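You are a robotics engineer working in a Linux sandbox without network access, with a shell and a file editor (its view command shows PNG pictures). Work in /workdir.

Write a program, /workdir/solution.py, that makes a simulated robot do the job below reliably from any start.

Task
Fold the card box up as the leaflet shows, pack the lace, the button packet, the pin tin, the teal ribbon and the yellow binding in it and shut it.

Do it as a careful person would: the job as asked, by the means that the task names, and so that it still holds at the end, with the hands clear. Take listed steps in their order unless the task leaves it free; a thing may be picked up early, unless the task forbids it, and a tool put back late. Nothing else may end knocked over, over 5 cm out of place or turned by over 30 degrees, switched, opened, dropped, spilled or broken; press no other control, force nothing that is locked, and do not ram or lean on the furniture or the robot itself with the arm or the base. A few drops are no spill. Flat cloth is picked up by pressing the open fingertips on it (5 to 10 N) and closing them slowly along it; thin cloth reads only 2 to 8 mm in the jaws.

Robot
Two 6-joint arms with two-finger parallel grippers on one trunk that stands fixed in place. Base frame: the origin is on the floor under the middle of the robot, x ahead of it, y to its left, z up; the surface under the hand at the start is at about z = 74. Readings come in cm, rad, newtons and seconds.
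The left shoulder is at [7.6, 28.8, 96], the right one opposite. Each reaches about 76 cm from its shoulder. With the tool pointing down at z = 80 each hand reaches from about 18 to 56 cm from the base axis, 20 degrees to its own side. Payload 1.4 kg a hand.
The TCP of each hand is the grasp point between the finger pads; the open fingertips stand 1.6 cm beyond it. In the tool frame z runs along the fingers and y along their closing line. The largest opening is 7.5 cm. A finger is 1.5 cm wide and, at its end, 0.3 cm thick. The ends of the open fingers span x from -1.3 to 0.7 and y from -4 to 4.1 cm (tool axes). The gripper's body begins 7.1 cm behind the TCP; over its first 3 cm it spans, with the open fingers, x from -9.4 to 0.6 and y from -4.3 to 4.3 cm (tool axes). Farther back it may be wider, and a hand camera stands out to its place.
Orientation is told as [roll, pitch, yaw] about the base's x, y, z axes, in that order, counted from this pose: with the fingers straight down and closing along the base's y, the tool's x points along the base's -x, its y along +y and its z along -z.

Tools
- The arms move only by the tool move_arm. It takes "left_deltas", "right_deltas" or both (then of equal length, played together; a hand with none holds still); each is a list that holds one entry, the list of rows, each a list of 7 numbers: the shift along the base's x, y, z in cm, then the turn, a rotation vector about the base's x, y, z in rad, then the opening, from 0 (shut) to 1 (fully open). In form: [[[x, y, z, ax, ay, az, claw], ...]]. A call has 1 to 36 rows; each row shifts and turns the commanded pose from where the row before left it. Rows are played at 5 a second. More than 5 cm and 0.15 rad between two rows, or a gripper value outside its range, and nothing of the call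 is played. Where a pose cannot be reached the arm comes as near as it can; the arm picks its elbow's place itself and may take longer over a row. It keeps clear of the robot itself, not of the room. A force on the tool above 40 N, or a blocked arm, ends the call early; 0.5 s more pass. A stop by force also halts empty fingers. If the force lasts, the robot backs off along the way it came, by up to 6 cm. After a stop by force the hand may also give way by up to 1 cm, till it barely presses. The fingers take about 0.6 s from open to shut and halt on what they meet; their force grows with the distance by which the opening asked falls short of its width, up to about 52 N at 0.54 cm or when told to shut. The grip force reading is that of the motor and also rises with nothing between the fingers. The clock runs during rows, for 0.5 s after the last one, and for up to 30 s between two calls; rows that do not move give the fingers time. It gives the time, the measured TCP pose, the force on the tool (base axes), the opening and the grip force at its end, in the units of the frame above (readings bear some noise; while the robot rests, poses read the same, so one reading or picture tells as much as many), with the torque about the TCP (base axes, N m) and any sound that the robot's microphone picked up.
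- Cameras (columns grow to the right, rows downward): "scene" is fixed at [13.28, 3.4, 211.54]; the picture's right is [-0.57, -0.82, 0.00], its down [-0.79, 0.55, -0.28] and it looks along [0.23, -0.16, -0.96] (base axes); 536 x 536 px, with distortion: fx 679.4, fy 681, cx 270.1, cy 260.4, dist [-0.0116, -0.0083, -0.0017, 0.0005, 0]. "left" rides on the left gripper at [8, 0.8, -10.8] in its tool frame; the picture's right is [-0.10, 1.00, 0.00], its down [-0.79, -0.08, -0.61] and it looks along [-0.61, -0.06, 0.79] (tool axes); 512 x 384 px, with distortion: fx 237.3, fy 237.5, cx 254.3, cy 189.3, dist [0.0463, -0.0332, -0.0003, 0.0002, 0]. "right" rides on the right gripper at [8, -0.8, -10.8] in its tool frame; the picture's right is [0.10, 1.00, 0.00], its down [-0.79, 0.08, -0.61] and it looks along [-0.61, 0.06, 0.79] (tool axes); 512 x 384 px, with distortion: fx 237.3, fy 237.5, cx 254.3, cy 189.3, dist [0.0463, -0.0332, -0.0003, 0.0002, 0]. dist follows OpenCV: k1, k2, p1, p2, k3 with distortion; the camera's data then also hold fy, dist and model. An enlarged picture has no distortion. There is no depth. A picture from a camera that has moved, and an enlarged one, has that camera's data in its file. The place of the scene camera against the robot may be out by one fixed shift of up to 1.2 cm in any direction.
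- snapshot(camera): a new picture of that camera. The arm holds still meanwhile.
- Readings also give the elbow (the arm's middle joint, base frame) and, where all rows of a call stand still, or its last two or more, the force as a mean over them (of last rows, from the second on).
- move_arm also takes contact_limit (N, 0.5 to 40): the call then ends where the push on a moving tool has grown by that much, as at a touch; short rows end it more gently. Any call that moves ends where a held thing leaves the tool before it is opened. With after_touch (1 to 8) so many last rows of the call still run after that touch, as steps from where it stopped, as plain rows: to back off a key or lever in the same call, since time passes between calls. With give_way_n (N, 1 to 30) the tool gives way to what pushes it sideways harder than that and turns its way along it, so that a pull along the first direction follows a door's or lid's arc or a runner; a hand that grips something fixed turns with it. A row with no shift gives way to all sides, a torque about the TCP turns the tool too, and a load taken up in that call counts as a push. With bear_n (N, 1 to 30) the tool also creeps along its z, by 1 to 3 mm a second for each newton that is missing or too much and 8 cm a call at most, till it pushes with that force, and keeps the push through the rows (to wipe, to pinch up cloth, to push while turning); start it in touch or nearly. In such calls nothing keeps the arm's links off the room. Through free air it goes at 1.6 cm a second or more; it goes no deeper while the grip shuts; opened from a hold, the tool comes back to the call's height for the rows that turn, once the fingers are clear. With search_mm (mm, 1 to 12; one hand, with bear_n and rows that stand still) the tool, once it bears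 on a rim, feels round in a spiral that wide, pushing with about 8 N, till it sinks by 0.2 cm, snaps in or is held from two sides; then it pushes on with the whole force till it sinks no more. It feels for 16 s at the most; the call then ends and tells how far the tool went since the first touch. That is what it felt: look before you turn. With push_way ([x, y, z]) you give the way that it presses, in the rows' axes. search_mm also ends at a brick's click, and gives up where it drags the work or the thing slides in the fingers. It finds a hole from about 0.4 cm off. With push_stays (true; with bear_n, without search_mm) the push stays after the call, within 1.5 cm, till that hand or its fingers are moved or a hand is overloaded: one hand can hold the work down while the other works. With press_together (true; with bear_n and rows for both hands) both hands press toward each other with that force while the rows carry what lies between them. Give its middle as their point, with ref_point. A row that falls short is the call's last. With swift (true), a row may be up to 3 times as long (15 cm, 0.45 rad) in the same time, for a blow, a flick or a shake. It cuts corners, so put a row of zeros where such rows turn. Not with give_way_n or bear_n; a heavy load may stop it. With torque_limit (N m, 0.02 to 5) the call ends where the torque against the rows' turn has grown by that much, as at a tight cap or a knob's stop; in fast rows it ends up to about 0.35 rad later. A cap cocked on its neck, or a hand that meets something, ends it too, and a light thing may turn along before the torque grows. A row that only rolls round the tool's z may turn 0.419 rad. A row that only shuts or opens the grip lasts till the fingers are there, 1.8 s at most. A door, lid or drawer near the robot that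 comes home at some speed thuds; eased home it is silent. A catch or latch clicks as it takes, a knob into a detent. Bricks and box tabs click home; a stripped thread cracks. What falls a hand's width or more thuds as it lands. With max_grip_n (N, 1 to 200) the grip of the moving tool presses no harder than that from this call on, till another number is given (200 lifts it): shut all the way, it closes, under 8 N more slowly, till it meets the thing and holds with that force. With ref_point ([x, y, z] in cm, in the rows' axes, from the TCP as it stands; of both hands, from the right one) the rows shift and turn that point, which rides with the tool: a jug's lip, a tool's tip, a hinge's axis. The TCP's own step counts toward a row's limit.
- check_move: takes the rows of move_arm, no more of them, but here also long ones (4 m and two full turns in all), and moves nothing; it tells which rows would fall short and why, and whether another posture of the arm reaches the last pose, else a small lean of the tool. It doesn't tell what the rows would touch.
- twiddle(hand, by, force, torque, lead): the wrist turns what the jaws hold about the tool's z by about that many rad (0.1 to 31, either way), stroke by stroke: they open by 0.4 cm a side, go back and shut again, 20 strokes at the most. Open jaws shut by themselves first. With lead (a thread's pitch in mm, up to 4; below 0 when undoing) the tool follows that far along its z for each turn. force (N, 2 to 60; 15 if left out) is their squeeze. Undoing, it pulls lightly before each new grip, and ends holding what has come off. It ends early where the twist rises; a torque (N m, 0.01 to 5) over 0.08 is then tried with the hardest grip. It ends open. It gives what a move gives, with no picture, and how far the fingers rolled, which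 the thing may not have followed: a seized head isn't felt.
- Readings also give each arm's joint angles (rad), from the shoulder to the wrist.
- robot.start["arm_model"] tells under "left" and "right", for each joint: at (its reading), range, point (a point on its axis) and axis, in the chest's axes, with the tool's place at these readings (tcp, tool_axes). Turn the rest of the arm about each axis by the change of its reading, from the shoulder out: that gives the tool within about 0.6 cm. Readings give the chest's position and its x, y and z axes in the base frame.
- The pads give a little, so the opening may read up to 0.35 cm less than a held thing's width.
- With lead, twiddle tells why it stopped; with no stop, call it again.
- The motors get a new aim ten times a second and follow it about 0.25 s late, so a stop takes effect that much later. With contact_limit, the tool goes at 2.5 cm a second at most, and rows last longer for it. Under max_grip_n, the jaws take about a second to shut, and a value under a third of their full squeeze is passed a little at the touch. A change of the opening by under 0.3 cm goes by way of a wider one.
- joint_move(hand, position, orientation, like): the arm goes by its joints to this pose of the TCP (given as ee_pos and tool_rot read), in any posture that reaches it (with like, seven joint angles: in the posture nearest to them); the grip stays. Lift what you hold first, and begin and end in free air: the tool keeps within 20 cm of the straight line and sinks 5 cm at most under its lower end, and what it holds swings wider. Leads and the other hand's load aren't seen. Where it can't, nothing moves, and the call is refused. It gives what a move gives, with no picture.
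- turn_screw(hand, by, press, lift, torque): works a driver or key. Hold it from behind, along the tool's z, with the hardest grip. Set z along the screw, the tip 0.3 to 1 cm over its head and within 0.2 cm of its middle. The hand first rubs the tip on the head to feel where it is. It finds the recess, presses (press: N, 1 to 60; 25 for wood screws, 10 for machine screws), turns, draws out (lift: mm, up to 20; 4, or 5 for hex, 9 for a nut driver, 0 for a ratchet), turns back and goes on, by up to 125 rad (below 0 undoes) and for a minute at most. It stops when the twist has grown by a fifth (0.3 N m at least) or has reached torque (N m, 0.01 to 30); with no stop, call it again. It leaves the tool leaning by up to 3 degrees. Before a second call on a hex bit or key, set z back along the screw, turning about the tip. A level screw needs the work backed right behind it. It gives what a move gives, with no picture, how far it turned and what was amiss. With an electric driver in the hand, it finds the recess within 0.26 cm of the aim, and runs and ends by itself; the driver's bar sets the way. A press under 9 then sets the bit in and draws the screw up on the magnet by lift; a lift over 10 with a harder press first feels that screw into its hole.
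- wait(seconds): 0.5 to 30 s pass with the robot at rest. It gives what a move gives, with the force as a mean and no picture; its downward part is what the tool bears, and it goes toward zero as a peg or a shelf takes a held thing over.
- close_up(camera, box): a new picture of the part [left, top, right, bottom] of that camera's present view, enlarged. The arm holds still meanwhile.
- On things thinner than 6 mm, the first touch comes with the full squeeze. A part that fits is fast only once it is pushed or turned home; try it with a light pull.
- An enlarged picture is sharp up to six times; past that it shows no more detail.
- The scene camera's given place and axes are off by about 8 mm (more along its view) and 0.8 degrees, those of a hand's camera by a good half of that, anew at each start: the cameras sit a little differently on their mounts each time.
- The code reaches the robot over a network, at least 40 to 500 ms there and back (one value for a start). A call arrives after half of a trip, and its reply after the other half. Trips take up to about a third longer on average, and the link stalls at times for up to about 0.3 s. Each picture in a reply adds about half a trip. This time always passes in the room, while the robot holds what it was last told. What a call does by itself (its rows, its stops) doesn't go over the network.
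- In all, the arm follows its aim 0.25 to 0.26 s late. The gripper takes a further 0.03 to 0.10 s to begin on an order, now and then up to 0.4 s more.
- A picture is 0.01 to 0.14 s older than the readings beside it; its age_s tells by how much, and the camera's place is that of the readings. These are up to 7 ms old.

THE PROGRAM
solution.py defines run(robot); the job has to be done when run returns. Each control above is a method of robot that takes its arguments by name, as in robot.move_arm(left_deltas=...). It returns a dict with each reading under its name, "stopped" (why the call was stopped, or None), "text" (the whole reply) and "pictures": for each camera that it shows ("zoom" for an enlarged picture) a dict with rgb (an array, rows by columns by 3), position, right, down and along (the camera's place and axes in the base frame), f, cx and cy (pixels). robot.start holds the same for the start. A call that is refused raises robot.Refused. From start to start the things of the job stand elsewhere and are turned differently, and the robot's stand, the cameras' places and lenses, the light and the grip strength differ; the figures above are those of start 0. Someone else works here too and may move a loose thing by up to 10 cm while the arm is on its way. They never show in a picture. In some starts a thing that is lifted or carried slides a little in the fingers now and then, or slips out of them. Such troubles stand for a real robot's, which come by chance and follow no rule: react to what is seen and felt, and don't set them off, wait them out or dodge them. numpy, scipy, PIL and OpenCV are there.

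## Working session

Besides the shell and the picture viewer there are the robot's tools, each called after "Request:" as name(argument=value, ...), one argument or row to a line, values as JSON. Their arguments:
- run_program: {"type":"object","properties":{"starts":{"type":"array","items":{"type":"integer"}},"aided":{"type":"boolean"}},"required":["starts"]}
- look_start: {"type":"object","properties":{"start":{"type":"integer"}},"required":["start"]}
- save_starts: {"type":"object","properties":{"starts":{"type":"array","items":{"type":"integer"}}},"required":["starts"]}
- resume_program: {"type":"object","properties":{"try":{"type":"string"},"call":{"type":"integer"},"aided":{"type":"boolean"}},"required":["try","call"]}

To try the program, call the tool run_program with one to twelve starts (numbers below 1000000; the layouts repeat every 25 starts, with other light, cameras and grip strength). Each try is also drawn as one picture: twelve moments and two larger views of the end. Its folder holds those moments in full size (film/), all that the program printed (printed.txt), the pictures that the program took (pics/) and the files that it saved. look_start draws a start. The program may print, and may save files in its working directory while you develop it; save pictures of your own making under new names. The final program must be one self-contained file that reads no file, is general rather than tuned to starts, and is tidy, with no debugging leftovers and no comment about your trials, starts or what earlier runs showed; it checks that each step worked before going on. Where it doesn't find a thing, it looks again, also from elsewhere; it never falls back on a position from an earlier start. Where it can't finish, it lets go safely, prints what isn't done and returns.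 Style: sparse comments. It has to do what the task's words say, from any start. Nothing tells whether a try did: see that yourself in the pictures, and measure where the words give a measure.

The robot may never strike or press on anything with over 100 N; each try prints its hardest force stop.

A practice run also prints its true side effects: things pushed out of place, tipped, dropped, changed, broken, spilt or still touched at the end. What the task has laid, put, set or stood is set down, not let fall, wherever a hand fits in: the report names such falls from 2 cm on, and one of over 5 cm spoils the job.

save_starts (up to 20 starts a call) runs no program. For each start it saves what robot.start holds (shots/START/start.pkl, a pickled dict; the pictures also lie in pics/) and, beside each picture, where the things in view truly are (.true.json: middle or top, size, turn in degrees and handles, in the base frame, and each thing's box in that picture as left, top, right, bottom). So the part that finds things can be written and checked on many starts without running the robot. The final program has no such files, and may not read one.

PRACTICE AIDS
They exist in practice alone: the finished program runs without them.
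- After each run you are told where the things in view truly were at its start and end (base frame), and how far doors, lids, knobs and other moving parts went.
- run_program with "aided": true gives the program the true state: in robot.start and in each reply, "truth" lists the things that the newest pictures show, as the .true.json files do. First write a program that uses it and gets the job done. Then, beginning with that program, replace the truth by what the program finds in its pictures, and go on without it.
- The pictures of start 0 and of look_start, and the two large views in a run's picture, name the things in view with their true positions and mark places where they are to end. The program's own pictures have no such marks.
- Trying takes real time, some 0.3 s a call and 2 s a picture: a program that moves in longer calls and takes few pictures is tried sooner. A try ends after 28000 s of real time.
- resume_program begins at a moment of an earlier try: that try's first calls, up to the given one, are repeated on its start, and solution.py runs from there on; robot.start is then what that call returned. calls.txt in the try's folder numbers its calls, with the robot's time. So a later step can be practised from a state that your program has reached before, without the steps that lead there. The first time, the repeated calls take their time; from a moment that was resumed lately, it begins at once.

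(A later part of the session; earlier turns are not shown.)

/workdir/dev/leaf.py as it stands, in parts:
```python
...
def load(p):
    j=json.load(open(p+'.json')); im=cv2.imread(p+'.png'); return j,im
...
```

```bash
cd /workdir && cat src/c_see.py src/c_work.py src/z_dev.py
```

```text
CARD_TINT = vec(0.18, 0.365)  # log(R/G), log(G/B), against the table's
PLAN = np.dstack([*np.meshgrid(np.arange(8, 92, 0.5), np.arange(-72, 72, 0.5), indexing='ij'), np.full((168, 288), TABLE)])


def within(low, high):
    return ((PLAN[..., :2] > low) & (PLAN[..., :2] < high)).all(2)


def sample(image, pixels):
    pixels = pixels.astype('f4')
    return cv2.remap(image, pixels[..., 0], pixels[..., 1], cv2.INTER_LINEAR, borderValue=0)


def fill(image, pixels, value=1):
    hull = cv2.convexHull(np.round(np.clip(pixels, -2e4, 2e4) * 16).astype('i4'))
    cv2.fillConvexPoly(image, hull, value, shift=4)
    return image


def solve(residuals, x, rounds):
    """Robust Gauss-Newton steps; gives the solution and its information matrix."""
    for _ in range(rounds):
        r = residuals(x)
        J = np.array([(residuals(x + 1e-4 * e) - r) / 1e-4 for e in np.eye(len(x))])
        weighted = J / (1 + r * r / 4)
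        x = x - np.linalg.solve(weighted @ J.T, weighted @ r)
    return x, weighted @ J.T


def climb(score, state, moves, sizes):
    """Pattern search: `state.changed(move times size)` is kept wherever it scores better."""
    best = score(state)
    for size in sizes:
        for move in moves:
            for sign in (size, -size):
                before = best
                while (value := score(tried := state.changed({k: sign * v for k, v in move.items()}))) > best:
                    best, state = value, tried
                if best > before:
                    break
    return state


class View:
    """An undistorted picture, its camera's pose, and maps of what its pixels show."""

    def __init__(self, picture, pose, rig):
        self.pose, self.f, self.c = pose, vec(picture['f'], picture.get('fy', picture['f'])), vec(picture['cx'], picture['cy'])
        K, dist = np.array([[self.f[0], 0, self.c[0]], [0, self.f[1], self.c[1]], [0, 0, 1]]), vec(*picture.get('dist', np.zeros(5)))
        self.rgb = cv2.GaussianBlur(cv2.undistort(picture['rgb'].astype('f4'), K, dist), (0, 0), 0.6) + 6
        self.free = (cv2.undistort(np.ones(self.rgb.shape[:2], 'f4'), K, dist) > 0.99).astype('u1')
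        for arm in rig.arms:
            for shape in arm.shapes(pose.p):
                if ((shape - pose.p) @ pose.R[:, 2]).min() > 1:
                    fill(self.free, self.project(shape), 0)
        self.free = cv2.erode(self.free, np.ones((7, 7)), borderValue=0).astype('f4')
        self.tint = -np.diff(np.log(self.rgb), axis=2)

    def table_colour(self):
        top = self.plan(np.dstack([self.tint, self.rgb[..., 1], self.free]))[within((33, -55), (59, 55))]
        return np.median(top[(top[:, 3] > 0.99) & (top[:, :2].sum(1) < 0.27) & (np.abs(top[:, 2] - 130) < 60), :3], 0)

    def balance(self, table):
        self.tint -= table[:2].astype('f4')
        self.light = self.rgb[..., 1] / table[2]
        warmth = self.tint @ (CARD_TINT / (CARD_TINT @ CARD_TINT))
        other = (norm(self.tint - warmth[..., None] * CARD_TINT, axis=2) > 0.25) | (warmth > 2.4)
        self.card = (np.clip((warmth - 0.62) / 0.25, -1, 1) * ~other * self.free).astype('f4')
        self.white = self.free * (self.light > 1.3) * (norm(self.tint, axis=2) < 0.27)
        self.table = ((norm(self.tint, axis=2) < 0.07) & (np.abs(self.light - 1) < 0.42)).astype('f4')

    def colour(self, name):
        """Where the pixels have this item's colour."""
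        (a, b), light = np.moveaxis(self.tint, 2, 0), self.light
        return self.free * {'lace': (light < 0.66) & (np.hypot(a, b) < 0.25) & (a + b > 0.02), 'button packet': (a < -0.17) & (b < -0.2), 'pin tin': a > 0.65,
                            'teal ribbon': (a < -0.4) & (b > -0.15), 'yellow binding': (b > 0.95) & (a < 0.45)}[name]

    def scale(self, point):
        return self.f[0] / max(5.0, (point - self.pose.p) @ self.pose.R[:, 2])

    def cover(self, image, shapes):
        """The sum of the image over these convex shapes, and their area, in square cm."""
        mask, area = np.zeros(image.shape, 'u1'), self.scale(shapes[0].mean(0)) ** 2
        for shape in shapes:
            fill(mask, self.project(shape))
        count = cv2.countNonZero(mask)
        return cv2.mean(image, mask)[0] * count / area, count / area

    def prepare(self, box):
        """Marks the thin dark lines that the card's cut edges make, and the steps in shade between its panels."""
        scale, shade = self.scale(box.origin), np.log(self.light)
        dark = cv2.morphologyEx(shade, cv2.MORPH_BLACKHAT, cv2.getStructuringElement(cv2.MORPH_ELLIPSE, (int(0.4 * scale) * 2 + 3,) * 2))
        dark = np.minimum(cv2.GaussianBlur(dark, (0, 0), 0.12 * scale) / 0.35, 1) - 0.45
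        slopes = np.gradient(cv2.GaussianBlur(shade, (0, 0), 0.2 * scale) * scale)
        self.marks = (np.dstack([dark, *slopes, np.ones_like(dark)]) * self.free[..., None]).astype('f4')

    def match(self, R, t):
        """How well panels that stand so explain the picture: by their outline, and by the cut edges in sight."""
        slabs = [SLABS[k] @ R[k].T + t[k] for k in range(len(R))]
        P, N = (np.einsum('nij,nj->ni', R[EDGE_PANEL], a) for a in (EDGE_POINT, EDGE_NORMAL))
        P += t[EDGE_PANEL]
        eye, ends = (self.pose.p - t)[:, None] @ R, (P - t[:, None]) @ R
        hit = eye + (ends - eye) * (eye[..., 2:] / (eye[..., 2:] - ends[..., 2:]))
        hidden = ((eye[..., 2] * ends[..., 2] < 0) & (np.abs(ends[..., 2]) > 0.1) &
                  (hit[..., :2] > BOUNDS[:, :1, :2]).all(2) & (hit[..., :2] < BOUNDS[:, 1:, :2]).all(2)).any(0)
        facing = np.clip(2 * ((self.pose.p - P) * N).sum(1) / norm(self.pose.p - P, axis=1) - 0.3, 0, 1)
        pixels = self.project(P)
        (dark, down, right, free), along = sample(self.marks, pixels[None])[0].T, self.project(P + 0.1 * np.cross(N, R[EDGE_PANEL, :, 2])) - pixels
        step = np.minimum(np.abs(right * along[:, 1] - down * along[:, 0]) / (norm(along, axis=1) + 1e-6) / 0.6, 1) - 0.4 * free
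        return self.cover(self.card, slabs)[0] + ~hidden @ (0.5 * facing * dark + 0.4 * step)

    def project(self, points, pose=None):
        d = (points - (pose or self.pose).p) @ (pose or self.pose).R
        return d[..., :2] / np.maximum(d[..., 2:], 0.1) * self.f + self.c

    def plan(self, image, height=0.0):
        return sample(image, self.project(PLAN + height * Z))

    def outline_fit(self, box):
        """The camera's pose that lays the flat blank's outline on the picture's, a pivot, and the pose's covariance about it."""
        N = EDGE_NORMAL[EDGE_OPEN] @ box.R.T
        P = EDGE_POINT[EDGE_OPEN] @ box.R.T + box.origin
        P[:, 2] += np.where(((self.pose.p - P) * N).sum(1) > 0, 0.2, THICK)
        pivot = P[np.argsort(norm(P - self.pose.p, axis=1))[:150]].mean(0)
        warm, x = self.rgb[..., 0] - self.rgb[..., 2], np.zeros(6)

        def camera(x):
            return Pose(pivot + x[:3] + rot(x[3:]) @ (self.pose.p - pivot), rot(x[3:]) @ self.pose.R)
        for reach, noise in ((30, 10), (24, 6), (16, 4), (10, 2.5), (6, 1.5), (4, 1), (4, 0.7)):
            pixels, beside = self.project(P, camera(x)), self.project(P + 0.05 * np.cross(N, Z), camera(x))
            n = (beside - pixels)[:, ::-1] * (-1, 1)
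            n *= (np.sign(((self.project(P + 0.05 * N, camera(x)) - pixels) * n).sum(1)) / (norm(n, axis=1) + 1e-9))[:, None]
            s = np.arange(-reach - 3, reach + 3.1, 0.5)
            card, tone = (sample(image, pixels[:, None] + s[:, None] * n[:, None]) for image in (self.card, warm))
            drop, s = np.maximum(0, tone[:, 4:-8] - tone[:, 8:-4]) / np.maximum(tone[:, :-12], 15), s[6:-6]
            merit = drop * np.maximum(0, card[:, :-12]) * np.maximum(0, -card[:, 12:]) * np.exp(-(s / reach) ** 2 / 2)
            weight = drop ** 2 * (np.abs(s - s[merit.argmax(1), None]) < 1.6) + 1e-9
            seen, ok = sample(self.free, pixels[None])[0] > 0.99, merit.max(1) > 0.12
            target = pixels + (weight @ s / weight.sum(1))[:, None] * n

            def misses(x):
                return ((self.project(P[ok], camera(x)) - target[ok]) * n[ok]).sum(1)
            x, information = solve(lambda x: np.r_[misses(x) / noise, x / np.repeat((1, 0.05), 3)], x, 2)
        if (np.abs(misses(x)) < 1.5).sum() > max(50, 0.6 * seen.sum()):
            return camera(x), pivot, 25 * np.linalg.inv(information) + np.diag(np.repeat((0.1, 0.004), 3) ** 2)


def search(views, box, yaws):
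    """The box at the place and turn, anywhere on the table, where its shape covers most card."""
    plans, best = [view.plan(view.card, THICK) for view in views], (-np.inf, box)
    for yaw in yaws:
        turned, total = Box(box.origin, yaw, box.angle), 0
        for view, plan in zip(views, plans):
            shape = np.zeros((161, 161), 'f4')
            for outline, (R, t) in zip(OUTLINES, turned.frames().values()):
                rays = outline @ R.T + t - view.pose.p
                fill(shape, 80 + 2 * (view.pose.p + rays * (TABLE + THICK - view.pose.p[2]) / rays[:, 2:] - box.origin)[:, 1::-1])
            total = total + cv2.filter2D(plan, -1, shape, borderType=cv2.BORDER_CONSTANT)
        total = np.where(within((22, -38), (66, 30)), total, -np.inf)
        if total.max() > best[0]:
            best = total.max(), Box(PLAN.reshape(-1, 3)[total.argmax()], yaw, box.angle)
    return best[1]


def fit_box(views, guess, loose=(), fixed=()):
    """The box's place and angles that explain the views best; the loose panels may stand at any angle."""
    def score(box):
        R, t = map(np.array, zip(*box.frames().values()))
        doubt = sum(min(4, ((box.angle[name] - a) / (40 if name in loose else 10)) ** 2) for name, a in guess.angle.items())
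        sunk = max(0, TABLE - (BOUNDS @ R[:, 2, :, None] + t[:, 2, None, None]).min())
        return sum(view.match(R, t) for view in views) - 0.3 * doubt - 30 * sunk
    for view in views:
        view.prepare(guess)
    placing = [{'x': 0.1}, {'y': 0.1}, {'yaw': 0.3}, {'yaw': 0.3, 'x': 0.05}]
    loose = [name for name in loose if name not in fixed]
    bending = [{name: 1.5} for name, a in guess.angle.items() if (abs(a) > 3 or name in loose) and name not in fixed]
    bending += [{'back': 1.5, 'lid': -1.9}] * ({'back': 1.5} in bending)
    box = guess
    for sizes in ((6, 2), (3, 1, 0.5)):
        for name in loose:
            box = max([box] + [box.changed({name: a - box.angle[name]}) for a in range(-20, 185 if name == 'inner' else 130, 6)], key=score)
        box = climb(score, box, placing + bending, sizes)
    return box


def misfit(views, box):
    """The share of the box's outline, in the worst view, that has no card inside it or has card outside it."""
    worst = 0
    for view in views:
        mask = np.zeros(view.card.shape, 'u1')
        for slab, (R, t) in zip(SLABS, box.frames().values()):
            fill(mask, view.project(slab @ R.T + t))
        depth = (cv2.distanceTransform(mask, cv2.DIST_L2, 3) - cv2.distanceTransform(1 - mask, cv2.DIST_L2, 3)) / view.scale(box.origin)
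        band = (np.abs(np.abs(depth) - 1.0) < 0.4) & (view.free > 0)
        worst = max(worst, (np.sign(depth) * view.card < -0.5)[band].sum() / max(band.sum(), 40 * view.scale(box.origin) ** 2))
    return worst


def find_table_edge(views):
    """The x of the table's near edge."""
    table, known = 0, 1e-3
    for view in views:
        weight = view.plan(view.free * (view.card < 0.5)) * within((0, -48), (99, 48))
        table, known = table + (view.plan(view.table) * weight).sum(1), known + weight.sum(1)
    step = np.convolve(table / known, np.repeat((1, -1), 4), 'same')
    return PLAN[np.argmax(step * (PLAN[:, 0, 0] > 12) * (PLAN[:, 0, 0] < 42)), 0, 0]


class Item:
    SIZES = {'lace': (7.4, 5.0), 'button packet': (5.5, 4.0), 'pin tin': (4.8, 4.8), 'teal ribbon': (5.0, 5.0), 'yellow binding': (5.0, 5.0)}
    HEIGHT = 1.8

    def __init__(self, name, p, yaw=0.0):
        self.name, self.p, self.yaw, self.size = name, vec(*p[:2], TABLE), yaw, self.SIZES[name]
        self.round = self.size[0] == self.size[1]

    def changed(self, steps):
        return Item(self.name, self.p + (steps.get('x', 0), steps.get('y', 0), 0), self.yaw + steps.get('yaw', 0))

    def points(self, size=None, heights=(0, HEIGHT)):
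        rim = heading(np.arange(0, 360, 22.5)[:, None]) if self.round else vec((1, 1, 0), (1, -1, 0), (-1, -1, 0), (-1, 1, 0))
        rim = self.p + (rim * (*(size or self.size), 0) / 2) @ turn(Z, self.yaw).T
        return np.vstack([rim + z * Z for z in heights])

    def match(self, view, colour):
        """How well the item explains the picture; the lace is wound round the middle of a white card."""
        if self.name != 'lace':
            return view.cover(2 * np.maximum(colour, view.white) - view.free, [self.points()])[0]
        wound, card, white = self.points((5.3, 4.9), (0.1, 1.7)), self.points((7.4, 4.6), [0.9]), 4 * view.white - 1.5 * view.free
        return view.cover(2 * colour - view.free - white, [wound])[0] + view.cover(white, [wound, card])[0]

    def distance(self, points):
        """How far these points stay from the item."""
        p = np.abs((points - self.p - self.HEIGHT / 2 * Z) @ turn(Z, self.yaw))
        flat = norm(p[:, :2], axis=1) - self.size[0] / 2 if self.round else norm(np.maximum(0, p[:, :2] - vec(*self.size) / 2), axis=1)
        return np.hypot(np.maximum(0, flat), np.maximum(0, p[:, 2] - self.HEIGHT / 2)).min()


def find_item(views, name, where):
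    """The item, if the views show it within the part `where` of the plan."""
    def share(images, size):
        return (sum(cv2.blur(view.plan(image, 1.6), (size, size)) for view, image in zip(views, images)) /
                np.maximum(0.9, sum(cv2.blur(view.plan(view.free, 1.6), (size, size)) for view in views)))
    colours = [view.colour(name) for view in views]
    merit = share(colours, 7) - 1.5 * np.maximum(0, share(colours, 29) - 0.2)
    if name == 'lace':
        merit *= share([view.white for view in views], 19) > 0.015
    merit *= where * (share([view.free * np.maximum(view.table, view.card) for view in views], 29) > 0.3)
    if merit.max() < 0.33:
        return None
    item = Item(name, PLAN.reshape(-1, 3)[merit.argmax()])

    def score(item):
        return sum(map(item.match, views, colours))
    item = climb(score, item, [{'x': 0.1}, {'y': 0.1}], (5,))
    item = max((item.changed({'yaw': yaw}) for yaw in range(0, 1 if item.round else 180, 12)), key=score)
    return climb(score, item, [{'x': 0.1}, {'y': 0.1}] + [{'yaw': 2}] * (not item.round), (3, 1, 0.5))


class Eyes:
    """Takes pictures, and learns from the flat blank how the cameras sit and what the joints' readings are off by."""

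    def __init__(self, rig):
        self.rig, self.colour, self.overview = rig, {}, rig.robot.start['pictures']['scene']
        self.mounts = dict.fromkeys(('scene', 'left', 'right'), np.zeros(6))
        self.sightings, self.touches, self.places = [], [], []

    def camera(self, name, picture, q):
        p, R = vec(*picture['position']), Rotation.from_matrix(np.c_[picture['right'], picture['down'], picture['along']]).as_matrix()
< truncated lines 272-322 >
...error, self.rig.right.error, np.ravel([*self.mounts.values()]),
                      np.ravel([(*box.origin[:2], box.yaw) for box in self.places])]
        take(solve(residuals, start, 4)[0])


LID_FLAPS = ('near wing', 'far wing', 'flap')
LOCKED = {'front': 90, 'inner': 180, 'near wall': 89, 'far wall': 89, 'near front ear': 90, 'far front ear': 90}


def lowest(R, y=0.0):
    """The corner of a fingertip that comes lowest."""
    return vec(0.55 * np.clip(-R[2, 0] / 0.1, -1, 1), y, 1.6)


def hand_points(pose):
    body = list(itertools.product(np.linspace(-9.4, 0.6, 6), (-4.3, -2, 0, 2, 4.3), [-7]))
    return pose.at(np.vstack([finger_points(pose.w, np.arange(0, 8, 0.7)), body]))


class Workplace:
    """What is known of the box, the items and the table, and the ways to look at them."""

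    def __init__(self, robot):
        self.rig = Rig(robot)
        self.eyes = Eyes(self.rig)
        self.box, self.items, self.edge, self.views, self.tabs = Box((44, -6), 0), {}, 33.0, [], 0

    def vantage(self, arm, taken, variant):
        """A pose whose camera overlooks the box, and that hides little of it from the scene camera."""
        box, options = self.box, []
        corners, eye = box.corners()[::2], vec(*self.eyes.overview['position'])
        rays = (eye - corners) / norm(eye - corners, axis=1)[:, None]
        target = box.at(0, 10, 4) if arm is self.rig.left and box.angle['lid'] < 60 else box.at(0, 0, 2)
        for side, steep, distance in itertools.product(-arm.sign * np.arange(60, 166, 15), (36, 44, 52, 60), (40, 46, 53)):
            R = attitude(side, side, 62 - steep)
            pose = Pose.placing(vec(8, 0, -10.8), target + distance * (cos(steep) * heading(side) + sin(steep) * Z), R)
            slack = arm.slack(pose)
            if slack > 2 and box.clearance(hand_points(pose)) > 5:
                centres, radii = bulk = arm.bulk(pose)
                blocked = (norm(np.cross(centres[:, None] - corners, rays), axis=2) < radii[:, None] + 1).any(0).mean()
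                crowding = max(0, pose.p[0] - 41) / 4 + max(0, arm.sign * (pose.p[1] - target[1]) + 14) / 10
                options.append((min(slack, 5) / 5 + min(gap(bulk, taken) if taken else 8, 8) - 8 * blocked - crowding - distance / 20 - abs(steep - 52) / 25, pose))
        return sorted(options, key=lambda o: -o[0])[min(6 * variant, len(options) - 1)][1]

    def pictures(self, variant=0):
        """Takes the hands out of the way, and gives the views of all three cameras."""
        rig, box = self.rig, self.box
        rig.safe = max(TABLE + 8, box.corners()[:, 2].max() + 2.5)
        poses = {rig.right: self.vantage(rig.right, None, variant)}
        poses[rig.left] = self.vantage(rig.left, rig.right.bulk(poses[rig.right]), variant)
        for arm in sorted(poses, key=lambda arm: -gap(arm.bulk(poses[arm]), rig.other(arm).bulk(rig.other(arm).pose))):
            rig.travel(arm, poses[arm], rig.safe, 3)
        around = np.vstack([box.corners(), box.changed({'lid': -box.angle['lid'], 'front': -box.angle['front']}).corners()])
        self.views = [self.eyes.zoom(around), self.eyes.view('left'), self.eyes.view('right')]
        return self.views

    def look(self, expected=None, loose=()):
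        """Finds the box anew; `expected` are the angles that the last step should have left."""
        locked, loose = LOCKED if self.tabs >= 2 else {}, [*(expected or {}), *loose]
        self.box.angle.update(expected or {}, **locked)
        for variant in range(3):
            views = self.pictures(variant)
            box = fit_box(views, self.box, loose, [*locked, *(name for name in LID_FLAPS if name not in loose)])
            if misfit(views, box) > 0.1:
                views[0] = self.eyes.view('scene')
                guess = search(views, self.box, self.box.yaw + np.arange(-45, 46, 5))
                anew = fit_box(views, guess, [n for n, a in guess.angle.items() if a > 20 or n in loose], locked)
                box = anew if misfit(views, anew) < 0.75 * misfit(views, box) else box
            box = looked(self, views, box, loose)
            if misfit(views, box) <= 0.1:
                break
        self.box = box
        self.rig.safe = max(TABLE + 8, box.corners()[:, 2].max() + 2.5)

    def find_blank(self, lost=False):
        """Finds the flat blank and calibrates the cameras on it."""
        eyes = self.eyes
        for variant in range(3):
            if variant or lost:
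                self.box = search([eyes.view(name) for name in eyes.mounts], Box(self.box.origin, 0), range(-180, 180, 4))
            views = self.pictures(variant)
            eyes.places.append(search(views[:1], self.box, self.box.yaw + np.arange(-12, 13, 2)))
            sighted = [eyes.sight(view, eyes.places[-1]) for view in views]
            log('sighted', sighted)
            if sum(sighted) >= 2:
                return self.review()
        raise Trouble('the flat blank is not found')

    def review(self):
        self.eyes.adjust()
        self.box = self.eyes.places[-1]
        for view in self.views:
            view.pose = self.eyes.camera(*view.source)
        self.edge = find_table_edge(self.views)

    def bearings(self):
        """Where the scene camera sees the flat blank's corners, in its own axes."""
        view = self.eyes.view('scene')
        box = search([view], self.box, self.box.yaw + np.arange(-30, 31, 3))
        if fit := view.outline_fit(box):
            return ((box.corners() - fit[0].p) @ fit[0].R) @ view.pose.R.T * (1, 1, 0)

    def calibrate(self, arm, stances):
        """Looks at the blank from close by in several postures, and touches it in some; False if it was moved meanwhile."""
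        rig, eyes = self.rig, self.eyes
        sightings, touches, before = len(eyes.sightings), len(eyes.touches), self.bearings()
        for x, y, camera, toward, lean, touch in stances:
            spot = vec(x, y, TABLE + THICK)
            home = bearing(arm.foot - spot)
            R = attitude(home + arm.sign * camera, home + arm.sign * toward, lean)
            pose = Pose.placing(lowest(R), spot, R)
            over = pose.shifted((5 if touch else 8) * Z)
            if min(arm.slack(pose), arm.slack(over)) > 1.5:
                rig.travel(arm, over, TABLE + 5)
                ok = eyes.sight(eyes.view(arm.name), eyes.places[-1])
                if ok and touch and eyes.places[-1].clearance(spot + heading(np.arange(0, 360, 90)[:, None]), above=0) < 0.2:
                    at = rig.touch(arm, pose, lowest(R), 2.3)
                    log('   touch %.2f' % (at.at(lowest(R))[2] - 74.3), arm.felt(lowest(R)))
                    eyes.touches.append((arm, arm.q, lowest(R)))
                log('  cal', arm.name, ok, deg(arm.error), eyes.mounts[arm.name][:3])
        rig.travel(arm, self.vantage(arm, None, 0), rig.safe, 3)
        after = self.bearings()
        log('  stirred', None if before is None or after is None else norm(after - before, axis=1).max())
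        if before is not None and after is not None and norm(after - before, axis=1).max() > 1.2:
            del eyes.sightings[sightings:], eyes.touches[touches:]
            eyes.adjust()
            self.find_blank(True)
            return False
        self.review()
        return True

    def find_items(self, names):
        """Finds these items anew, if need be by looking from other places; gives those not found."""
        rig, where = self.rig, within((self.edge, -63), (82, 63))
        views = [self.eyes.view('scene'), *self.views[1:]]
        for arm, x, y in ((None, 0, 0), (rig.left, 42, 46), (rig.right, 42, -46), (rig.left, 44, 18), (rig.right, 44, -18)):
            if arm:
                home = bearing(arm.foot - (x, y, 0))
                rig.travel(arm, Pose(vec(x, y, max(100, rig.safe + 3)), attitude(home, home, 32), 0), rig.safe)
                views = [self.eyes.view('scene'), self.eyes.view(arm.name)]
            found = {name: item for name in names if (item := find_item(views, name, where))}
            self.items.update(found)
            names = [name for name in names if name not in found]
            if not names:
                break
        for name in names:
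            self.items.pop(name, None)
        return names


np.set_printoptions(precision=2, suppress=True, linewidth=220)
def log(*a):
    with open('log.txt', 'a') as f:
        print(*a, file=f)
TRUE={'left side':'near wall','right side':'far wall','left front ear':'near front ear','right front ear':'far front ear','left back ear':'near back ear','right back ear':'far back ear','front wall':'front','wall top':'top','inner wall':'inner','back wall':'back','lid':'lid','left lid wing':'near wing','right lid wing':'far wing','lid flap':'flap'}
ABBR={'near wall':'nW','far wall':'fW','near front ear':'nF','far front ear':'fF','near back ear':'nB','far back ear':'fB','front':'F','top':'T','inner':'I','back':'B','lid':'L','near wing':'nw','far wing':'fw','flap':'fl'}
DEV={'rig':None,'true':None,'watch':[], 'seen':set()}
def truth_in(r):
    b=DEV['true']; DEV['seen']=set(); DEV.setdefault('fresh',set())
    for t in r.get('truth',[]):
        if t['name']=='card box':
            if b is None: b=DEV['true']=Box([0,0,74],0)
            b.origin=vec(t['centre'][0],t['centre'][1],74); b.yaw=t['yaw']; DEV['tilt']=(t.get('tilt'),t['centre'][2])
    T={t['name']:t for t in r.get('truth',[])}
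    for k,v in TRUE.items():
        if 'card box '+k in T and b is not None:
            DEV.setdefault('raw',{})[v]=T['card box '+k]['now']; DEV['seen'].add(v)
    if b is not None:
        b.angle.update(DEV.get('raw',{})); b.angle['inner']=DEV.get('raw',{}).get('inner',0)+DEV.get('raw',{}).get('top',0); b.angle['top']=0
        if 'top' not in DEV['seen']: DEV['seen'].discard('inner')
    DEV.setdefault('things',{}).update({k:v for k,v in T.items() if not k.startswith('card')})
def tstate(names=None):
    b=DEV['true']
    if b is None: return ''
    return '(%.1f %.1f %.0f%s) '%(*b.origin[:2],b.yaw,' tilt%s'%(DEV['tilt'],) if DEV['tilt'][0] else '')+' '.join('%s%.0f%s'%(ABBR[n],b.angle[n],'' if n in DEV['seen']|DEV['fresh'] else '?') for n in ABBR if (n in names if names else abs(b.angle[n])>1))
def trace(arm,point,tag='  .'):
    b=DEV['true']
    if b is not None and DEV.get('verbose',1): log(tag,arm.name[0],'tip',b.local(arm.pose.at(point)),'F',arm.felt(np.asarray(point,float))@b.R,'w%.2f lag%.2f %.1f'%(arm.width,np.abs(arm.lag()).max(),norm(arm.sent.p-arm.reading.p)),tstate(DEV['watch']))
_note=Rig.note
def note2(self,reply):
    if 'pictures' not in reply or not reply['pictures']: DEV['fresh']=set()
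    truth_in(reply); DEV['fresh']|=DEV['seen']; DEV['calls']=DEV.get('calls',0)+1
    notes=[l for l in reply['text'].split('\n') if not l.startswith(('clock','left_','right_','chest')) and 'allow a turn' not in l and 'stops so far' not in l and 'picture' not in l and 'times; it has' not in l and l not in ('taken','')]
    if notes: log('NOTE',[n[:170] for n in notes])
    return _note(self,reply)
Rig.note=note2
import pickle,glob,time,os,copy
def describe(b,names=None): return '(%.1f %.1f %.0f) '%(*b.origin[:2],b.yaw)+' '.join('%s%.0f'%(ABBR[n],b.angle[n]) for n in ABBR if abs(b.angle[n])>2.5)
def mark(tag,place):
    n=DEV.get('calls',0)+DEV.get('base',0); rig=place.rig; b=DEV['true']; e=place.eyes
    log('== %s | call %d t%.0f cpu%.0f'%(tag,n,rig.reply['clock'],time.process_time()),tstate() if b else describe(place.box))
    st={'arms':[(vars(a.sent),a.error) for a in rig.arms],'true':b and vars(b),'reply':{k:v for k,v in rig.reply.items() if k!='pictures'},'things':DEV.get('things'),
        'box':vars(place.box),'items':{k:(i.p,i.yaw) for k,i in place.items.items()},'edge':place.edge,'tabs':place.tabs,'mounts':e.mounts,'colour':e.colour,
        'overview':e.overview if not os.path.exists('overview.pkl') else None,'model':rig.robot.start['arm_model']}
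    if st['overview'] is not None: pickle.dump(st['overview'],open('overview.pkl','wb')); st['overview']=None
    pickle.dump(st,open('state%d.pkl'%n,'wb'))
def start_place(robot):
    run=DEV.get('run')
    if run:
        d=glob.glob('/workdir/runs/%s'%run)[0]; S=pickle.load(open('%s/state%d.pkl'%(d,DEV['base']),'rb'))
        for k,v in S['reply'].items(): robot.start.setdefault(k,v)
        robot.start['arm_model']=S['model']; robot.start['pictures']={'scene':pickle.load(open(d+'/overview.pkl','rb'))}
    place=Workplace(robot); rig=DEV['rig']=place.rig; DEV['place']=place; truth_in(robot.start)
    if run:
        for a,(s,e) in zip(rig.arms,S['arms']): a.sent=Pose(**s); a.error=e
        if S['true']: DEV['true']=Box([0,0,74],0); vars(DEV['true']).update(S['true']); DEV['tilt']=(0,0)
        DEV['things']=S['things']; vars(place.box).update(S['box']); place.items={k:Item(k,*v) for k,v in S['items'].items()}
        place.edge,place.tabs,place.eyes.mounts,place.eyes.colour=S['edge'],S['tabs'],S['mounts'],S['colour']
        place.look(); mark('resumed',place)
    return place
def looked(place,views,box,loose):
    b=DEV['true']; m=misfit(views,box); k=DEV['looks']=DEV.get('looks',0)+1
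    if not DEV.get('dry'):
        pickle.dump({'views':[dict(source=v.source,pose=vars(v.pose),free=np.packbits(v.free>0),sum=v.checksum,colour=place.eyes.colour[v.source[0]]) for v in views],
                     'guess':vars(place.box),'loose':loose,'box':vars(box),'true':b and copy.deepcopy(vars(b)),'fresh':set(DEV['fresh']),'things':copy.deepcopy(DEV.get('things'))},open('look%d.pkl'%k,'wb'))
    if b is None: log('   look%d mis %.2f'%(k,m),describe(box)); return box
    off={n:box.angle[n]-b.angle[n] for n in ABBR if n in DEV['fresh'] and abs(box.angle[n]-b.angle[n])>4.5}
    log('   look%d mis %.2f off %s %.1f'%(k,m,(box.origin-b.origin)[:2],box.yaw-b.yaw),' '.join('%s%+.0f'%(ABBR[n],d) for n,d in off.items()))
    if DEV.get('truth'):
        for n in off:
            if abs(off[n])>8: box.angle[n]=b.angle[n]
    return box
def seen(place,item,view=None,guess=None):
    if view is not None:
        k=DEV['sights']=DEV.get('sights',0)+1
        pickle.dump({'views':[dict(source=v.source,pose=vars(v.pose),free=np.packbits(v.free>0),sum=v.checksum,colour=place.eyes.colour[v.source[0]]) for v in [view]],
                     'guess':vars(guess),'item':item and vars(item),'box':vars(place.box),'true':DEV['true'] and copy.deepcopy(vars(DEV['true'])),'things':copy.deepcopy(DEV.get('things'))},open('sight%d.pkl'%k,'wb'))
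    b=DEV['true']; t=item and DEV.get('things',{}).get(item.name)
    if t and b: log('   seen',item.name,place.box.local(item.p)[:2]-b.local(vec(*t['centre']))[:2],'' if item.round else '%.0f'%wrap(item.yaw-t['yaw'],180))
    elif not item: log('   not seen')
_develop=Eyes.develop
def develop2(self,name,picture):
    v=_develop(self,name,picture); v.checksum=int(picture['rgb'][::7,::7].sum()); return v
Eyes.develop=develop2
```

```bash
cd /workdir && sed -n 255,324p src/c_see.py; ls runs | tail -15; cat dev/sum.sh; cat dev/slots.py
```

```text
    def score(item):
        return sum(map(item.match, views, colours))
    item = climb(score, item, [{'x': 0.1}, {'y': 0.1}], (5,))
    item = max((item.changed({'yaw': yaw}) for yaw in range(0, 1 if item.round else 180, 12)), key=score)
    return climb(score, item, [{'x': 0.1}, {'y': 0.1}] + [{'yaw': 2}] * (not item.round), (3, 1, 0.5))


class Eyes:
    """Takes pictures, and learns from the flat blank how the cameras sit and what the joints' readings are off by."""

    def __init__(self, rig):
        self.rig, self.colour, self.overview = rig, {}, rig.robot.start['pictures']['scene']
        self.mounts = dict.fromkeys(('scene', 'left', 'right'), np.zeros(6))
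        self.sightings, self.touches, self.places = [], [], []

    def camera(self, name, picture, q):
        p, R = vec(*picture['position']), Rotation.from_matrix(np.c_[picture['right'], picture['down'], picture['along']]).as_matrix()
        if name != 'scene':
            arm = getattr(self.rig, name)
            read, true = arm.posed(q, 0), arm.posed(q + arm.error, 0)
            p, R = true.at((p - read.p) @ read.R), true.R @ read.R.T @ R
        return Pose(p + R @ self.mounts[name][:3], R @ rot(self.mounts[name][3:]))

    def develop(self, name, picture):
        source = name, {k: v for k, v in picture.items() if k != 'rgb'}, None if name == 'scene' else getattr(self.rig, name).q
        view = View(picture, self.camera(*source), self.rig)
        if name not in self.colour:
            self.colour[name] = view.table_colour()
        view.balance(self.colour[name])
        view.source = source
        return view

    def view(self, name):
        return self.develop(name, self.rig.note(self.rig.robot.snapshot(camera=name))['pictures'][name])

    def zoom(self, points):
        """The scene camera's picture of these points, enlarged."""
        whole = self.develop('scene', self.overview)
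        pixels, size = whole.project(points), vec(*whole.free.shape[::-1])
        half = np.clip(0.56 * np.ptp(pixels, axis=0).max() + 8, 45, size.min() / 2)
        middle = np.clip((pixels.min(0) + pixels.max(0)) / 2, half, size - half)
        reply = self.rig.robot.close_up(camera='scene', box=[int(a) for a in (*(middle - half), *(middle + half))])
        return self.develop('scene', self.rig.note(reply)['pictures']['zoom'])

    def sight(self, view, box):
        """Notes where the view's camera stands against the blank, which lies about as `box` says."""
        fit = view.outline_fit(box) or view.outline_fit(box := search([view], box, box.yaw + np.arange(-12, 13, 3)))
        if fit:
            pose, pivot, covariance = fit
            whiten = np.linalg.inv(np.linalg.cholesky(covariance)) @ np.kron(np.eye(2), box.R)
            self.sightings.append((view.source, len(self.places) - 1, box.R.T @ pose.R, box.local(pivot), (pivot - pose.p) @ pose.R, whiten))
            self.adjust()
        return bool(fit)

    def adjust(self):
        def take(x):
            self.rig.left.error, self.rig.right.error, *mounts = x[:30].reshape(5, 6)
            self.mounts, self.places = dict(zip(self.mounts, mounts)), [Box(p[:2], p[2]) for p in x[30:].reshape(-1, 3)]

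        def residuals(x):
            take(x)
            out = [x[:30] / spread, [(arm.posed(q + arm.error, 0).at(point)[2] - TABLE - THICK) / 0.1 for arm, q, point in self.touches]]
            for source, place, R, pivot, seen_at, whiten in self.sightings:
                pose, box = self.camera(*source), self.places[place]
                out.append(whiten @ np.r_[box.local(pose.at(seen_at)) - pivot, rotvec(box.R.T @ pose.R @ R.T)])
            return np.concatenate([*out, (x - start)[30:] / 10])
        spread = np.r_[[0.03, 0.03, 0.03, 0.06, 0.06, 0.06] * 2, np.repeat((2, 0.03, 0.6, 0.012, 0.6, 0.012), 3)]
        start = np.r_[self.rig.left.error, self.rig.right.error, np.ravel([*self.mounts.values()]),
                      np.ravel([(*box.origin[:2], box.yaw) for box in self.places])]
        take(solve(residuals, start, 4)[0])
087_start13
087_start14
087_start19
087_start2
087_start6
088_start0
088_start1
088_start12
088_start13
088_start2
088_start3
088_start4
088_start5
088_start6
088_start7
#!/bin/bash
# compact view of a run: marks, notes, troubles
for d in /workdir/runs/$1*; do echo "#### $(basename $d)"; grep '^==\|NOTE\|TROUBLE\|GIVEN\|DONE\|adrift\|refused\|not seen\|lost' $d/log.txt | sed 's/ | call / @/; s/ cpu[0-9]*//; s/out of reach, approached as far as the arm can//' | cut -c1-${2:-125} | awk '/^== (found|cleared|slid)/{printf "%s; ", $2; next} {print}'; done
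import sys; sys.path.insert(0,'dev')
from off import *
for d in [d for p in sys.argv[1:] for d in sorted(glob.glob('runs/%s*'%p))]:
    out=[]
    for l in open(d+'/log.txt'):
        if m:=re.match(r'== pack (.*) \| call (\d+)',l):
            S=pickle.load(open('%s/state%s.pkl'%(d,m[2]),'rb'))
            if not S['true']: continue
            b=mkbox(S['true']); t=S['things'][m[1]]; p=b.local(vec(*t['centre']))
            if norm(p)<12: out.append('%s %+.1f %+.1f%s%s'%(m[1][:4],*(p[:2]-SLOTS[m[1]]),' z%.1f'%p[2] if p[2]>1.35 else '',' y%.0f'%wrap(t['yaw']-b.yaw,180) if m[1][0] in 'lb' else ''))
    if out: print(d[5:],' | '.join(out))
```

View /workdir/start0/pics/000_scene.png

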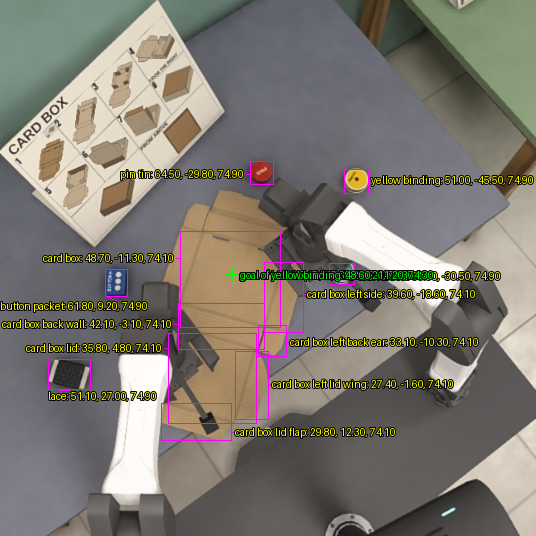

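```bash
cd /workdir && for s in 1 12 2 7; do echo "#### $s"; awk '/== raise_front/{f=1} f{print} /== lock_front/{if(f){exit}}' runs/088_start$s/log.txt | cut -c1-210; done
```

```text
#### 1
== raise_front front | call 397 t706 cpu49 (40.1 -7.6 -2) nW84 fW73? nF85 fF83 nB90? fB91? F45 I3 fw1?
pair right  hold [-4.35  2.78  1.86] [ 0.24 -0.02 -0.97] room 3.9 merit 4.7
pin l tip [-5.41  2.94  0.29] F [  0.16   0.01 -14.51] w0.01 lag0.09 5.3 (40.2 -7.6 -2) fW73
stand r tip [ 8.23 -4.51  2.96] F [-3.23  0.06  2.04] w3.53 lag0.07 2.2 (40.1 -7.6 -2) fW92
   look11 mis 0.00 off [-0.51  0.15] -0.7 
== stand_wall far wall | call 412 t735 cpu52 (40.1 -7.6 -2) nW84 fW85? nF85 fF83 nB90? fB91? F45 I3 fw1?
pair right  hold [0.36 5.43 1.9 ] [ 0.01 -0.47 -0.88] room 4.1 merit 4.7
pin l tip [-1.29  5.18 -0.11] F [ -0.1   0.1 -20.9] w0.01 lag0.13 9.7 (40.2 -7.6 -2) F45? I3
  . r tip [-5.9  -6.44  8.66] F [0.26 2.25 1.11] w6.00 lag0.04 1.4 (40.2 -7.6 -2) F92 I24
  . r tip [-5.89 -5.5   7.99] F [ 0.38  1.94 -2.48] w6.00 lag0.03 0.8 (40.2 -7.6 -2) F92 I40
  . r tip [-5.85 -4.56  6.51] F [ 0.49  0.02 -3.94] w6.01 lag0.02 0.9 (40.2 -7.6 -2) F92 I67
  . r tip [-5.87 -4.34  5.15] F [ 0.69 -0.64 -5.89] w6.02 lag0.04 1.6 (40.2 -7.6 -2) F91 I90
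  . r tip [-5.92 -4.71  3.61] F [ 0.81 -0.39 -7.84] w6.02 lag0.06 1.8 (40.2 -7.6 -2) F91 I120
  . r tip [-5.58 -4.18  1.38] F [ 0.59 -3.13 -0.41] w5.34 lag0.05 1.6 (40.2 -7.6 -2) F87 I135
  . r tip [-5.62 -4.35  1.13] F [ 0.75 -4.12 -0.46] w4.49 lag0.07 2.2 (40.2 -7.7 -2) F87 I138
  . r tip [-5.7  -4.86  0.62] F [ 0.27 -5.44  1.3 ] w4.64 lag0.08 2.8 (40.3 -7.8 -1) F87 I142
squeeze r tip [-5.82 -7.52  0.53] F [-0.47  0.29  3.91] w0.88 lag0.02 0.7 (40.3 -7.9 -1) F90 I180
push 6 r tip [ 5.77 -7.71  5.66] F [-0.82  0.23 -7.05] w0.89 lag0.06 2.0 (41.0 -8.1 2 tilt(1, 74.3)) F90 I180
push 12 r tip [ 5.75 -7.7   5.53] F [ -0.63   0.2  -12.47] w0.89 lag0.07 3.3 (41.0 -8.1 2 tilt(1, 74.3)) F90 I180
push 18 r tip [ 5.59 -7.6   5.46] F [ -0.17  -0.06 -18.25] w0.89 lag0.10 4.6 (41.1 -8.1 2 tilt(1, 74.3)) F90 I180
   look12 mis 0.00 off [-0.56  0.3 ] 0.4 nF+11 fF+14 F-5
== lock_front front | call 443 t786 cpu54 (41.2 -8.0 2) nW85 fW85? nF85 fF83 nB89? fB91? F52 I105 fw1?
#### 12
== raise_front front | call 458 t809 cpu57 (38.5 -7.2 -1) nW84 fW72 nF85 fF77 nB79 fB89? F45 I3 fw1?
pair right  hold [-4.19  4.75  1.96] [ 0.16 -0.18 -0.97] room 4.1 merit 5.4
pin l tip [-3.87  4.52  0.18] F [ -0.09   0.58 -14.64] w0.01 lag0.08 5.6 (38.5 -7.2 -1) fW72
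stand r tip [ 8.78 -5.53  3.12] F [-2.83  0.07  1.25] w3.53 lag0.09 2.0 (38.5 -7.2 -1) fW92
   look12 mis 0.00 off [ 0.16 -0.65] -1.0 
== stand_wall far wall | call 475 t849 cpu60 (38.4 -7.1 -1) nW84? fW85? nF85 fF82 nB79? fB89? F44 I3 fw1
pair right  hold [0.37 5.42 1.9 ] [-0.   -0.47 -0.88] room 3.3 merit 4.1
pin l tip [ 0.1   4.84 -0.08] F [ -0.55   0.67 -22.45] w0.01 lag0.13 9.7 (38.4 -7.1 -1) F44? I3
  . r tip [-5.29 -7.34  8.74] F [0.36 2.76 0.49] w6.00 lag0.04 1.6 (38.4 -7.1 -1) F91 I21
  . r tip [-5.25 -6.5   8.04] F [ 0.49  2.96 -3.6 ] w5.99 lag0.03 1.2 (38.4 -7.1 -1) F92 I36
  . r tip [-5.2  -5.37  6.53] F [ 0.69  0.88 -5.06] w6.00 lag0.03 0.9 (38.4 -7.1 -1) F92 I66
  . r tip [-5.22 -5.16  5.19] F [ 0.97  0.43 -7.47] w6.01 lag0.04 1.5 (38.4 -7.1 -1) F91 I91
  . r tip [-5.25 -5.39  3.36] F [ 1.04 -0.21 -7.39] w6.01 lag0.05 1.5 (38.4 -7.1 -1) F91 I128
  . r tip [-5.05 -5.39  1.65] F [ 1.04 -1.25 -3.14] w5.71 lag0.04 1.1 (38.4 -7.1 -1) F88 I142
  . r tip [-4.89 -5.19  0.9 ] F [ 0.98 -3.03 -0.54] w4.65 lag0.06 1.5 (38.5 -7.2 -1) F87 I140
  . r tip [-5.11 -5.55  0.52] F [ 0.72 -4.59  1.25] w4.18 lag0.07 2.2 (38.6 -7.3 0) F88 I145
squeeze r tip [-5.25 -8.19  0.48] F [-0.21 -0.19  4.72] w0.88 lag0.04 0.7 (38.5 -7.3 0) F91 I179
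push 6 r tip [ 6.05 -8.63  5.81] F [ 0.05  0.44 -8.18] w0.89 lag0.06 1.8 (39.2 -7.6 3 tilt(1, 74.3)) F90 I179
push 12 r tip [ 6.04 -8.66  5.66] F [  0.2    0.49 -13.52] w0.89 lag0.08 3.0 (39.2 -7.6 3 tilt(1, 74.3)) F90 I180
push 18 r tip [ 6.   -8.64  5.58] F [  0.61   0.43 -19.3 ] w0.89 lag0.11 4.3 (39.2 -7.6 3 tilt(1, 74.3)) F90 I180
   look13 mis 0.00 off [ 0.11 -0.7 ] -0.6 nF+16 fF+19
== lock_front front | call 506 t899 cpu63 (39.3 -7.5 3) nW85 fW86? nF85 fF84 nB79? fB89? F52 I103 fw1
#### 2
== raise_front front | call 445 t946 cpu51 (39.0 -8.8 1) nW84? fW74? nF86 fF82 nB87? fB92? F46 I3 fw1
pair right  hold [-4.22  2.77  1.96] [ 0.15 -0.19 -0.97] room 4.4 merit 5.9
pin l tip [-4.97  3.97  0.05] F [  0.22  -0.33 -14.28] w0.01 lag0.09 5.8 (39.1 -8.8 1) fW74
stand r tip [ 9.   -3.71  3.13] F [-3.11  0.01  1.39] w3.52 lag0.06 2.4 (39.1 -8.8 1) fW92
   look12 mis 0.00 off [0.02 0.68] 0.5 
== stand_wall far wall | call 460 t985 cpu53 (39.1 -8.8 1) nW84? fW88? nF86 fF84 nB87? fB92? F45 I3 fw1
pair right  hold [0.4 5.4 1.9] [-0.   -0.47 -0.88] room 4.0 merit 4.7
pin l tip [-0.78  6.2  -0.22] F [  0.03  -0.33 -21.07] w0.01 lag0.13 9.7 (39.1 -8.8 1) F45? I3
  . r tip [-4.73 -5.92  8.9 ] F [-0.21  2.63 -0.22] w5.94 lag0.04 1.1 (39.1 -8.8 1) F91 I24
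  . r tip [-4.74 -5.13  8.33] F [-0.4   2.87 -5.22] w5.94 lag0.03 1.0 (39.1 -8.8 1) F91 I37
  . r tip [-4.71 -3.97  6.45] F [-0.52  0.2  -4.97] w5.96 lag0.02 1.2 (39.1 -8.8 1) F91 I69
  . r tip [-4.69 -3.91  4.82] F [-0.71 -0.75 -5.08] w5.98 lag0.04 1.7 (39.1 -8.8 1) F89 I95
  . r tip [-4.78 -4.13  3.55] F [-0.82 -0.74 -7.3 ] w5.98 lag0.04 2.0 (39.1 -8.8 1) F88 I117
  . r tip [-4.94 -4.11  2.1 ] F [-0.61 -1.45 -5.32] w5.17 lag0.04 1.8 (39.1 -8.8 1) F88 I135
  . r tip [-5.25 -4.6   1.24] F [-0.25 -2.21 -4.25] w4.59 lag0.05 1.7 (39.1 -8.8 1) F88 I146
  . r tip [-5.26 -5.42  0.68] F [-0.29 -2.82 -2.9 ] w4.70 lag0.05 1.9 (39.1 -8.8 1) F89 I157
squeeze r tip [-5.21 -7.12  0.96] F [ 0.36 -0.06  1.11] w0.84 lag0.01 0.3 (39.1 -8.9 1) F90 I180
NOTE ['heard: click, click']
push 6 r tip [ 6.4  -6.99  5.51] F [-0.57  0.13 -7.86] w0.92 lag0.05 2.0 (39.7 -9.2 4) F90 I180
   look13 mis 0.00 off [0.07 0.78] 0.8 
== lock_front front | call 489 t1046 cpu55 (39.7 -9.2 4) nW89 fW90? nF90 fF90 nB87? fB92? F90 I179
#### 7
== raise_front front | call 456 t875 cpu50 (37.6 -8.6 -1) nW85 fW77 nF86 fF84 nB84? fB91? F48 I3 nw1 fw1?
pair right  hold [-0.47  2.88  1.89] [ 0.16 -0.18 -0.97] room 3.7 merit 5.7
pin l tip [0.53 3.66 0.09] F [ -0.25   0.1  -14.63] w0.00 lag0.08 7.1 (37.6 -8.6 -1) fW77
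stand r tip [ 9.7  -3.66  3.26] F [-2.98 -0.04  1.01] w3.53 lag0.07 2.3 (37.6 -8.6 -1) fW92
   look12 mis 0.00 off [0.83 0.75] 1.1 
== stand_wall far wall | call 474 t920 cpu52 (37.5 -8.6 -1) nW85 fW86 nF86 fF84 nB84? fB91? F47 I3 nw1 fw1?
pair right  hold [0.39 5.4  1.9 ] [-0.   -0.47 -0.88] room 3.9 merit 4.5
pin l tip [ 0.77  5.85 -0.04] F [ -0.66   0.25 -21.93] w0.00 lag0.13 9.9 (37.5 -8.6 -1) F47 I3
  . r tip [-4.02 -5.97  9.09] F [-0.05  3.15 -1.42] w5.90 lag0.03 1.2 (37.5 -8.6 -1) F91 I22
  . r tip [-4.08 -5.1   8.23] F [-0.29  3.03 -5.31] w5.94 lag0.03 1.0 (37.5 -8.6 -1) F91 I38
  . r tip [-4.04 -3.97  6.53] F [-0.33  0.59 -5.99] w5.97 lag0.03 1.1 (37.5 -8.6 -1) F91 I67
  . r tip [-4.02 -3.8   4.75] F [-0.37 -0.83 -5.29] w5.95 lag0.05 1.5 (37.5 -8.6 -1) F89 I95
  . r tip [-4.03 -4.12  3.41] F [-0.52 -0.78 -6.91] w5.97 lag0.06 1.7 (37.5 -8.6 -1) F88 I118
  . r tip [-4.07 -4.23  2.26] F [-0.45 -0.86 -6.61] w5.38 lag0.05 1.6 (37.5 -8.6 -1) F88 I134
  . r tip [-4.07 -4.37  1.2 ] F [-0.23 -2.24 -4.31] w4.63 lag0.06 1.7 (37.5 -8.6 -1) F88 I144
  . r tip [-4.19 -5.28  0.65] F [-0.32 -2.85 -2.97] w4.39 lag0.05 1.9 (37.5 -8.6 -1) F89 I157
squeeze r tip [-4.21 -7.11  0.86] F [ 0.19 -0.2   1.99] w0.85 lag0.01 0.3 (37.6 -8.6 -1) F90 I180
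NOTE ['heard: click, click']
push 6 r tip [ 7.44 -6.96  5.54] F [-0.01  0.07 -8.05] w0.92 lag0.05 1.6 (37.9 -8.8 1) F90 I180
   look13 mis 0.00 off [0.88 0.8 ] 1.1 
== lock_front front | call 504 t973 cpu54 (37.8 -8.7 1) nW89 fW89 nF90 fF90 nB84? fB91? F90 I179 nw1 fw1?
```

```bash
cd /workdir && python3 - <<'E'
import json,glob
f=sorted(glob.glob('shots/*/pics/*scene*.true.json'))[0]
for t in json.load(open(f)) if isinstance(json.load(open(f)),list) else json.load(open(f)).get('things'):
    print(t)
E
```

```text
{'name': 'card box', 'centre': [48.7, -11.3, 74.1], 'size': [18.3, 16.3, 0.3], 'yaw': 39.0, 'tilt': 0, 'foot_top_z': [74.0, 74.3], 'box': [180, 231, 280, 327]}
{'name': 'lace', 'centre': [51.1, 27.0, 74.9], 'size': [7.4, 5.0, 1.8], 'yaw': 42.0, 'tilt': 0, 'foot_top_z': [74.0, 75.8], 'box': [48, 359, 90, 389]}
{'name': 'card box inside', 'top': [48.6, -11.2, 74.3], 'size': [15.6, 12.6], 'yaw': 39.0}
{'name': 'button packet', 'centre': [61.8, 9.2, 74.9], 'size': [5.5, 4.0, 1.8], 'yaw': -35.0, 'tilt': 0, 'foot_top_z': [74.0, 75.8], 'box': [105, 269, 127, 296]}
{'name': 'pin tin', 'centre': [64.5, -29.8, 74.9], 'size': [4.8, 4.8, 1.8], 'yaw': 90.0, 'tilt': 0, 'foot_top_z': [74.0, 75.8], 'box': [250, 161, 273, 184]}
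{'name': 'teal ribbon', 'centre': [36.5, -30.5, 74.9], 'size': [5.0, 5.0, 1.8], 'yaw': 99.0, 'tilt': 0, 'foot_top_z': [74.0, 75.8], 'box': [329, 263, 354, 284]}
{'name': 'yellow binding', 'centre': [51.0, -45.5, 74.9], 'size': [5.0, 5.0, 1.8], 'yaw': -67.0, 'tilt': 0, 'foot_top_z': [74.0, 75.8], 'box': [344, 169, 368, 193]}
{'name': 'card box lid', 'centre': [35.8, 4.8, 74.1], 'moves': 'turns', 'axis': [0.78, 0.62, 0.0], 'pivot': [40.6, -1.2, 74.1], 'now': -0.0, 'shut_open': [90.0, 0.0], 'box': [168, 333, 256, 423]}
{'name': 'card box lid flap', 'centre': [29.8, 12.3, 74.1], 'handles': [[29.0, 13.2, 74.1]], 'moves': 'turns', 'axis': [0.78, 0.62, 0.0], 'pivot': [31.0, 10.7, 74.1], 'now': 0.0, 'shut_open': [90.0, 0.0], 'box': [161, 403, 231, 440]}
{'name': 'card box left lid wing', 'centre': [27.4, -1.6, 74.1], 'handles': [[25.6, -1.6, 74.1]], 'moves': 'turns', 'axis': [-0.62, 0.78, 0.0], 'pivot': [29.0, -0.7, 74.1], 'now': 0.0, 'shut_open': [90.0, 0.0], 'box': [235, 351, 268, 419]}
{'name': 'card box right lid wing', 'centre': [43.8, 11.6, 74.1], 'handles': [[44.2, 13.3, 74.1]], 'moves': 'turns', 'axis': [0.62, -0.78, 0.0], 'pivot': [42.6, 10.2, 74.1], 'now': 0.0, 'shut_open': [90.0, 0.0]}
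{'name': 'card box left side', 'centre': [39.6, -18.6, 74.1], 'moves': 'turns', 'axis': [-0.62, 0.78, 0.0], 'pivot': [41.5, -17.0, 74.1], 'now': 0.0, 'shut_open': [90.0, 0.0], 'box': [264, 262, 303, 332]}
{'name': 'card box back wall', 'centre': [42.1, -3.1, 74.1], 'moves': 'turns', 'axis': [0.78, 0.62, 0.0], 'pivot': [43.6, -5.0, 74.1], 'now': -0.0, 'shut_open': [90.0, 0.0], 'box': [178, 303, 264, 349]}
{'name': 'card box left back ear', 'centre': [33.1, -10.3, 74.1], 'handles': [[32.6, -8.1, 74.1]], 'moves': 'turns', 'axis': [0.78, 0.62, 0.0], 'pivot': [34.7, -12.5, 74.1], 'now': 0.0, 'shut_open': [90.0, 0.0], 'box': [258, 325, 286, 356]}
{'name': 'card box left front ear', 'centre': [46.4, -26.9, 74.1], 'handles': [[48.5, -28.1, 74.1]], 'moves': 'turns', 'axis': [-0.78, -0.62, 0.0], 'pivot': [44.5, -24.7, 74.1], 'now': -0.0, 'shut_open': [90.0, 0.0]}
{'name': 'card box right back ear', 'centre': [51.1, 4.1, 74.1], 'handles': [[49.5, 5.4, 74.1]], 'moves': 'turns', 'axis': [0.78, 0.62, 0.0], 'pivot': [52.9, 2.0, 74.1], 'now': 0.0, 'shut_open': [90.0, 0.0]}
```

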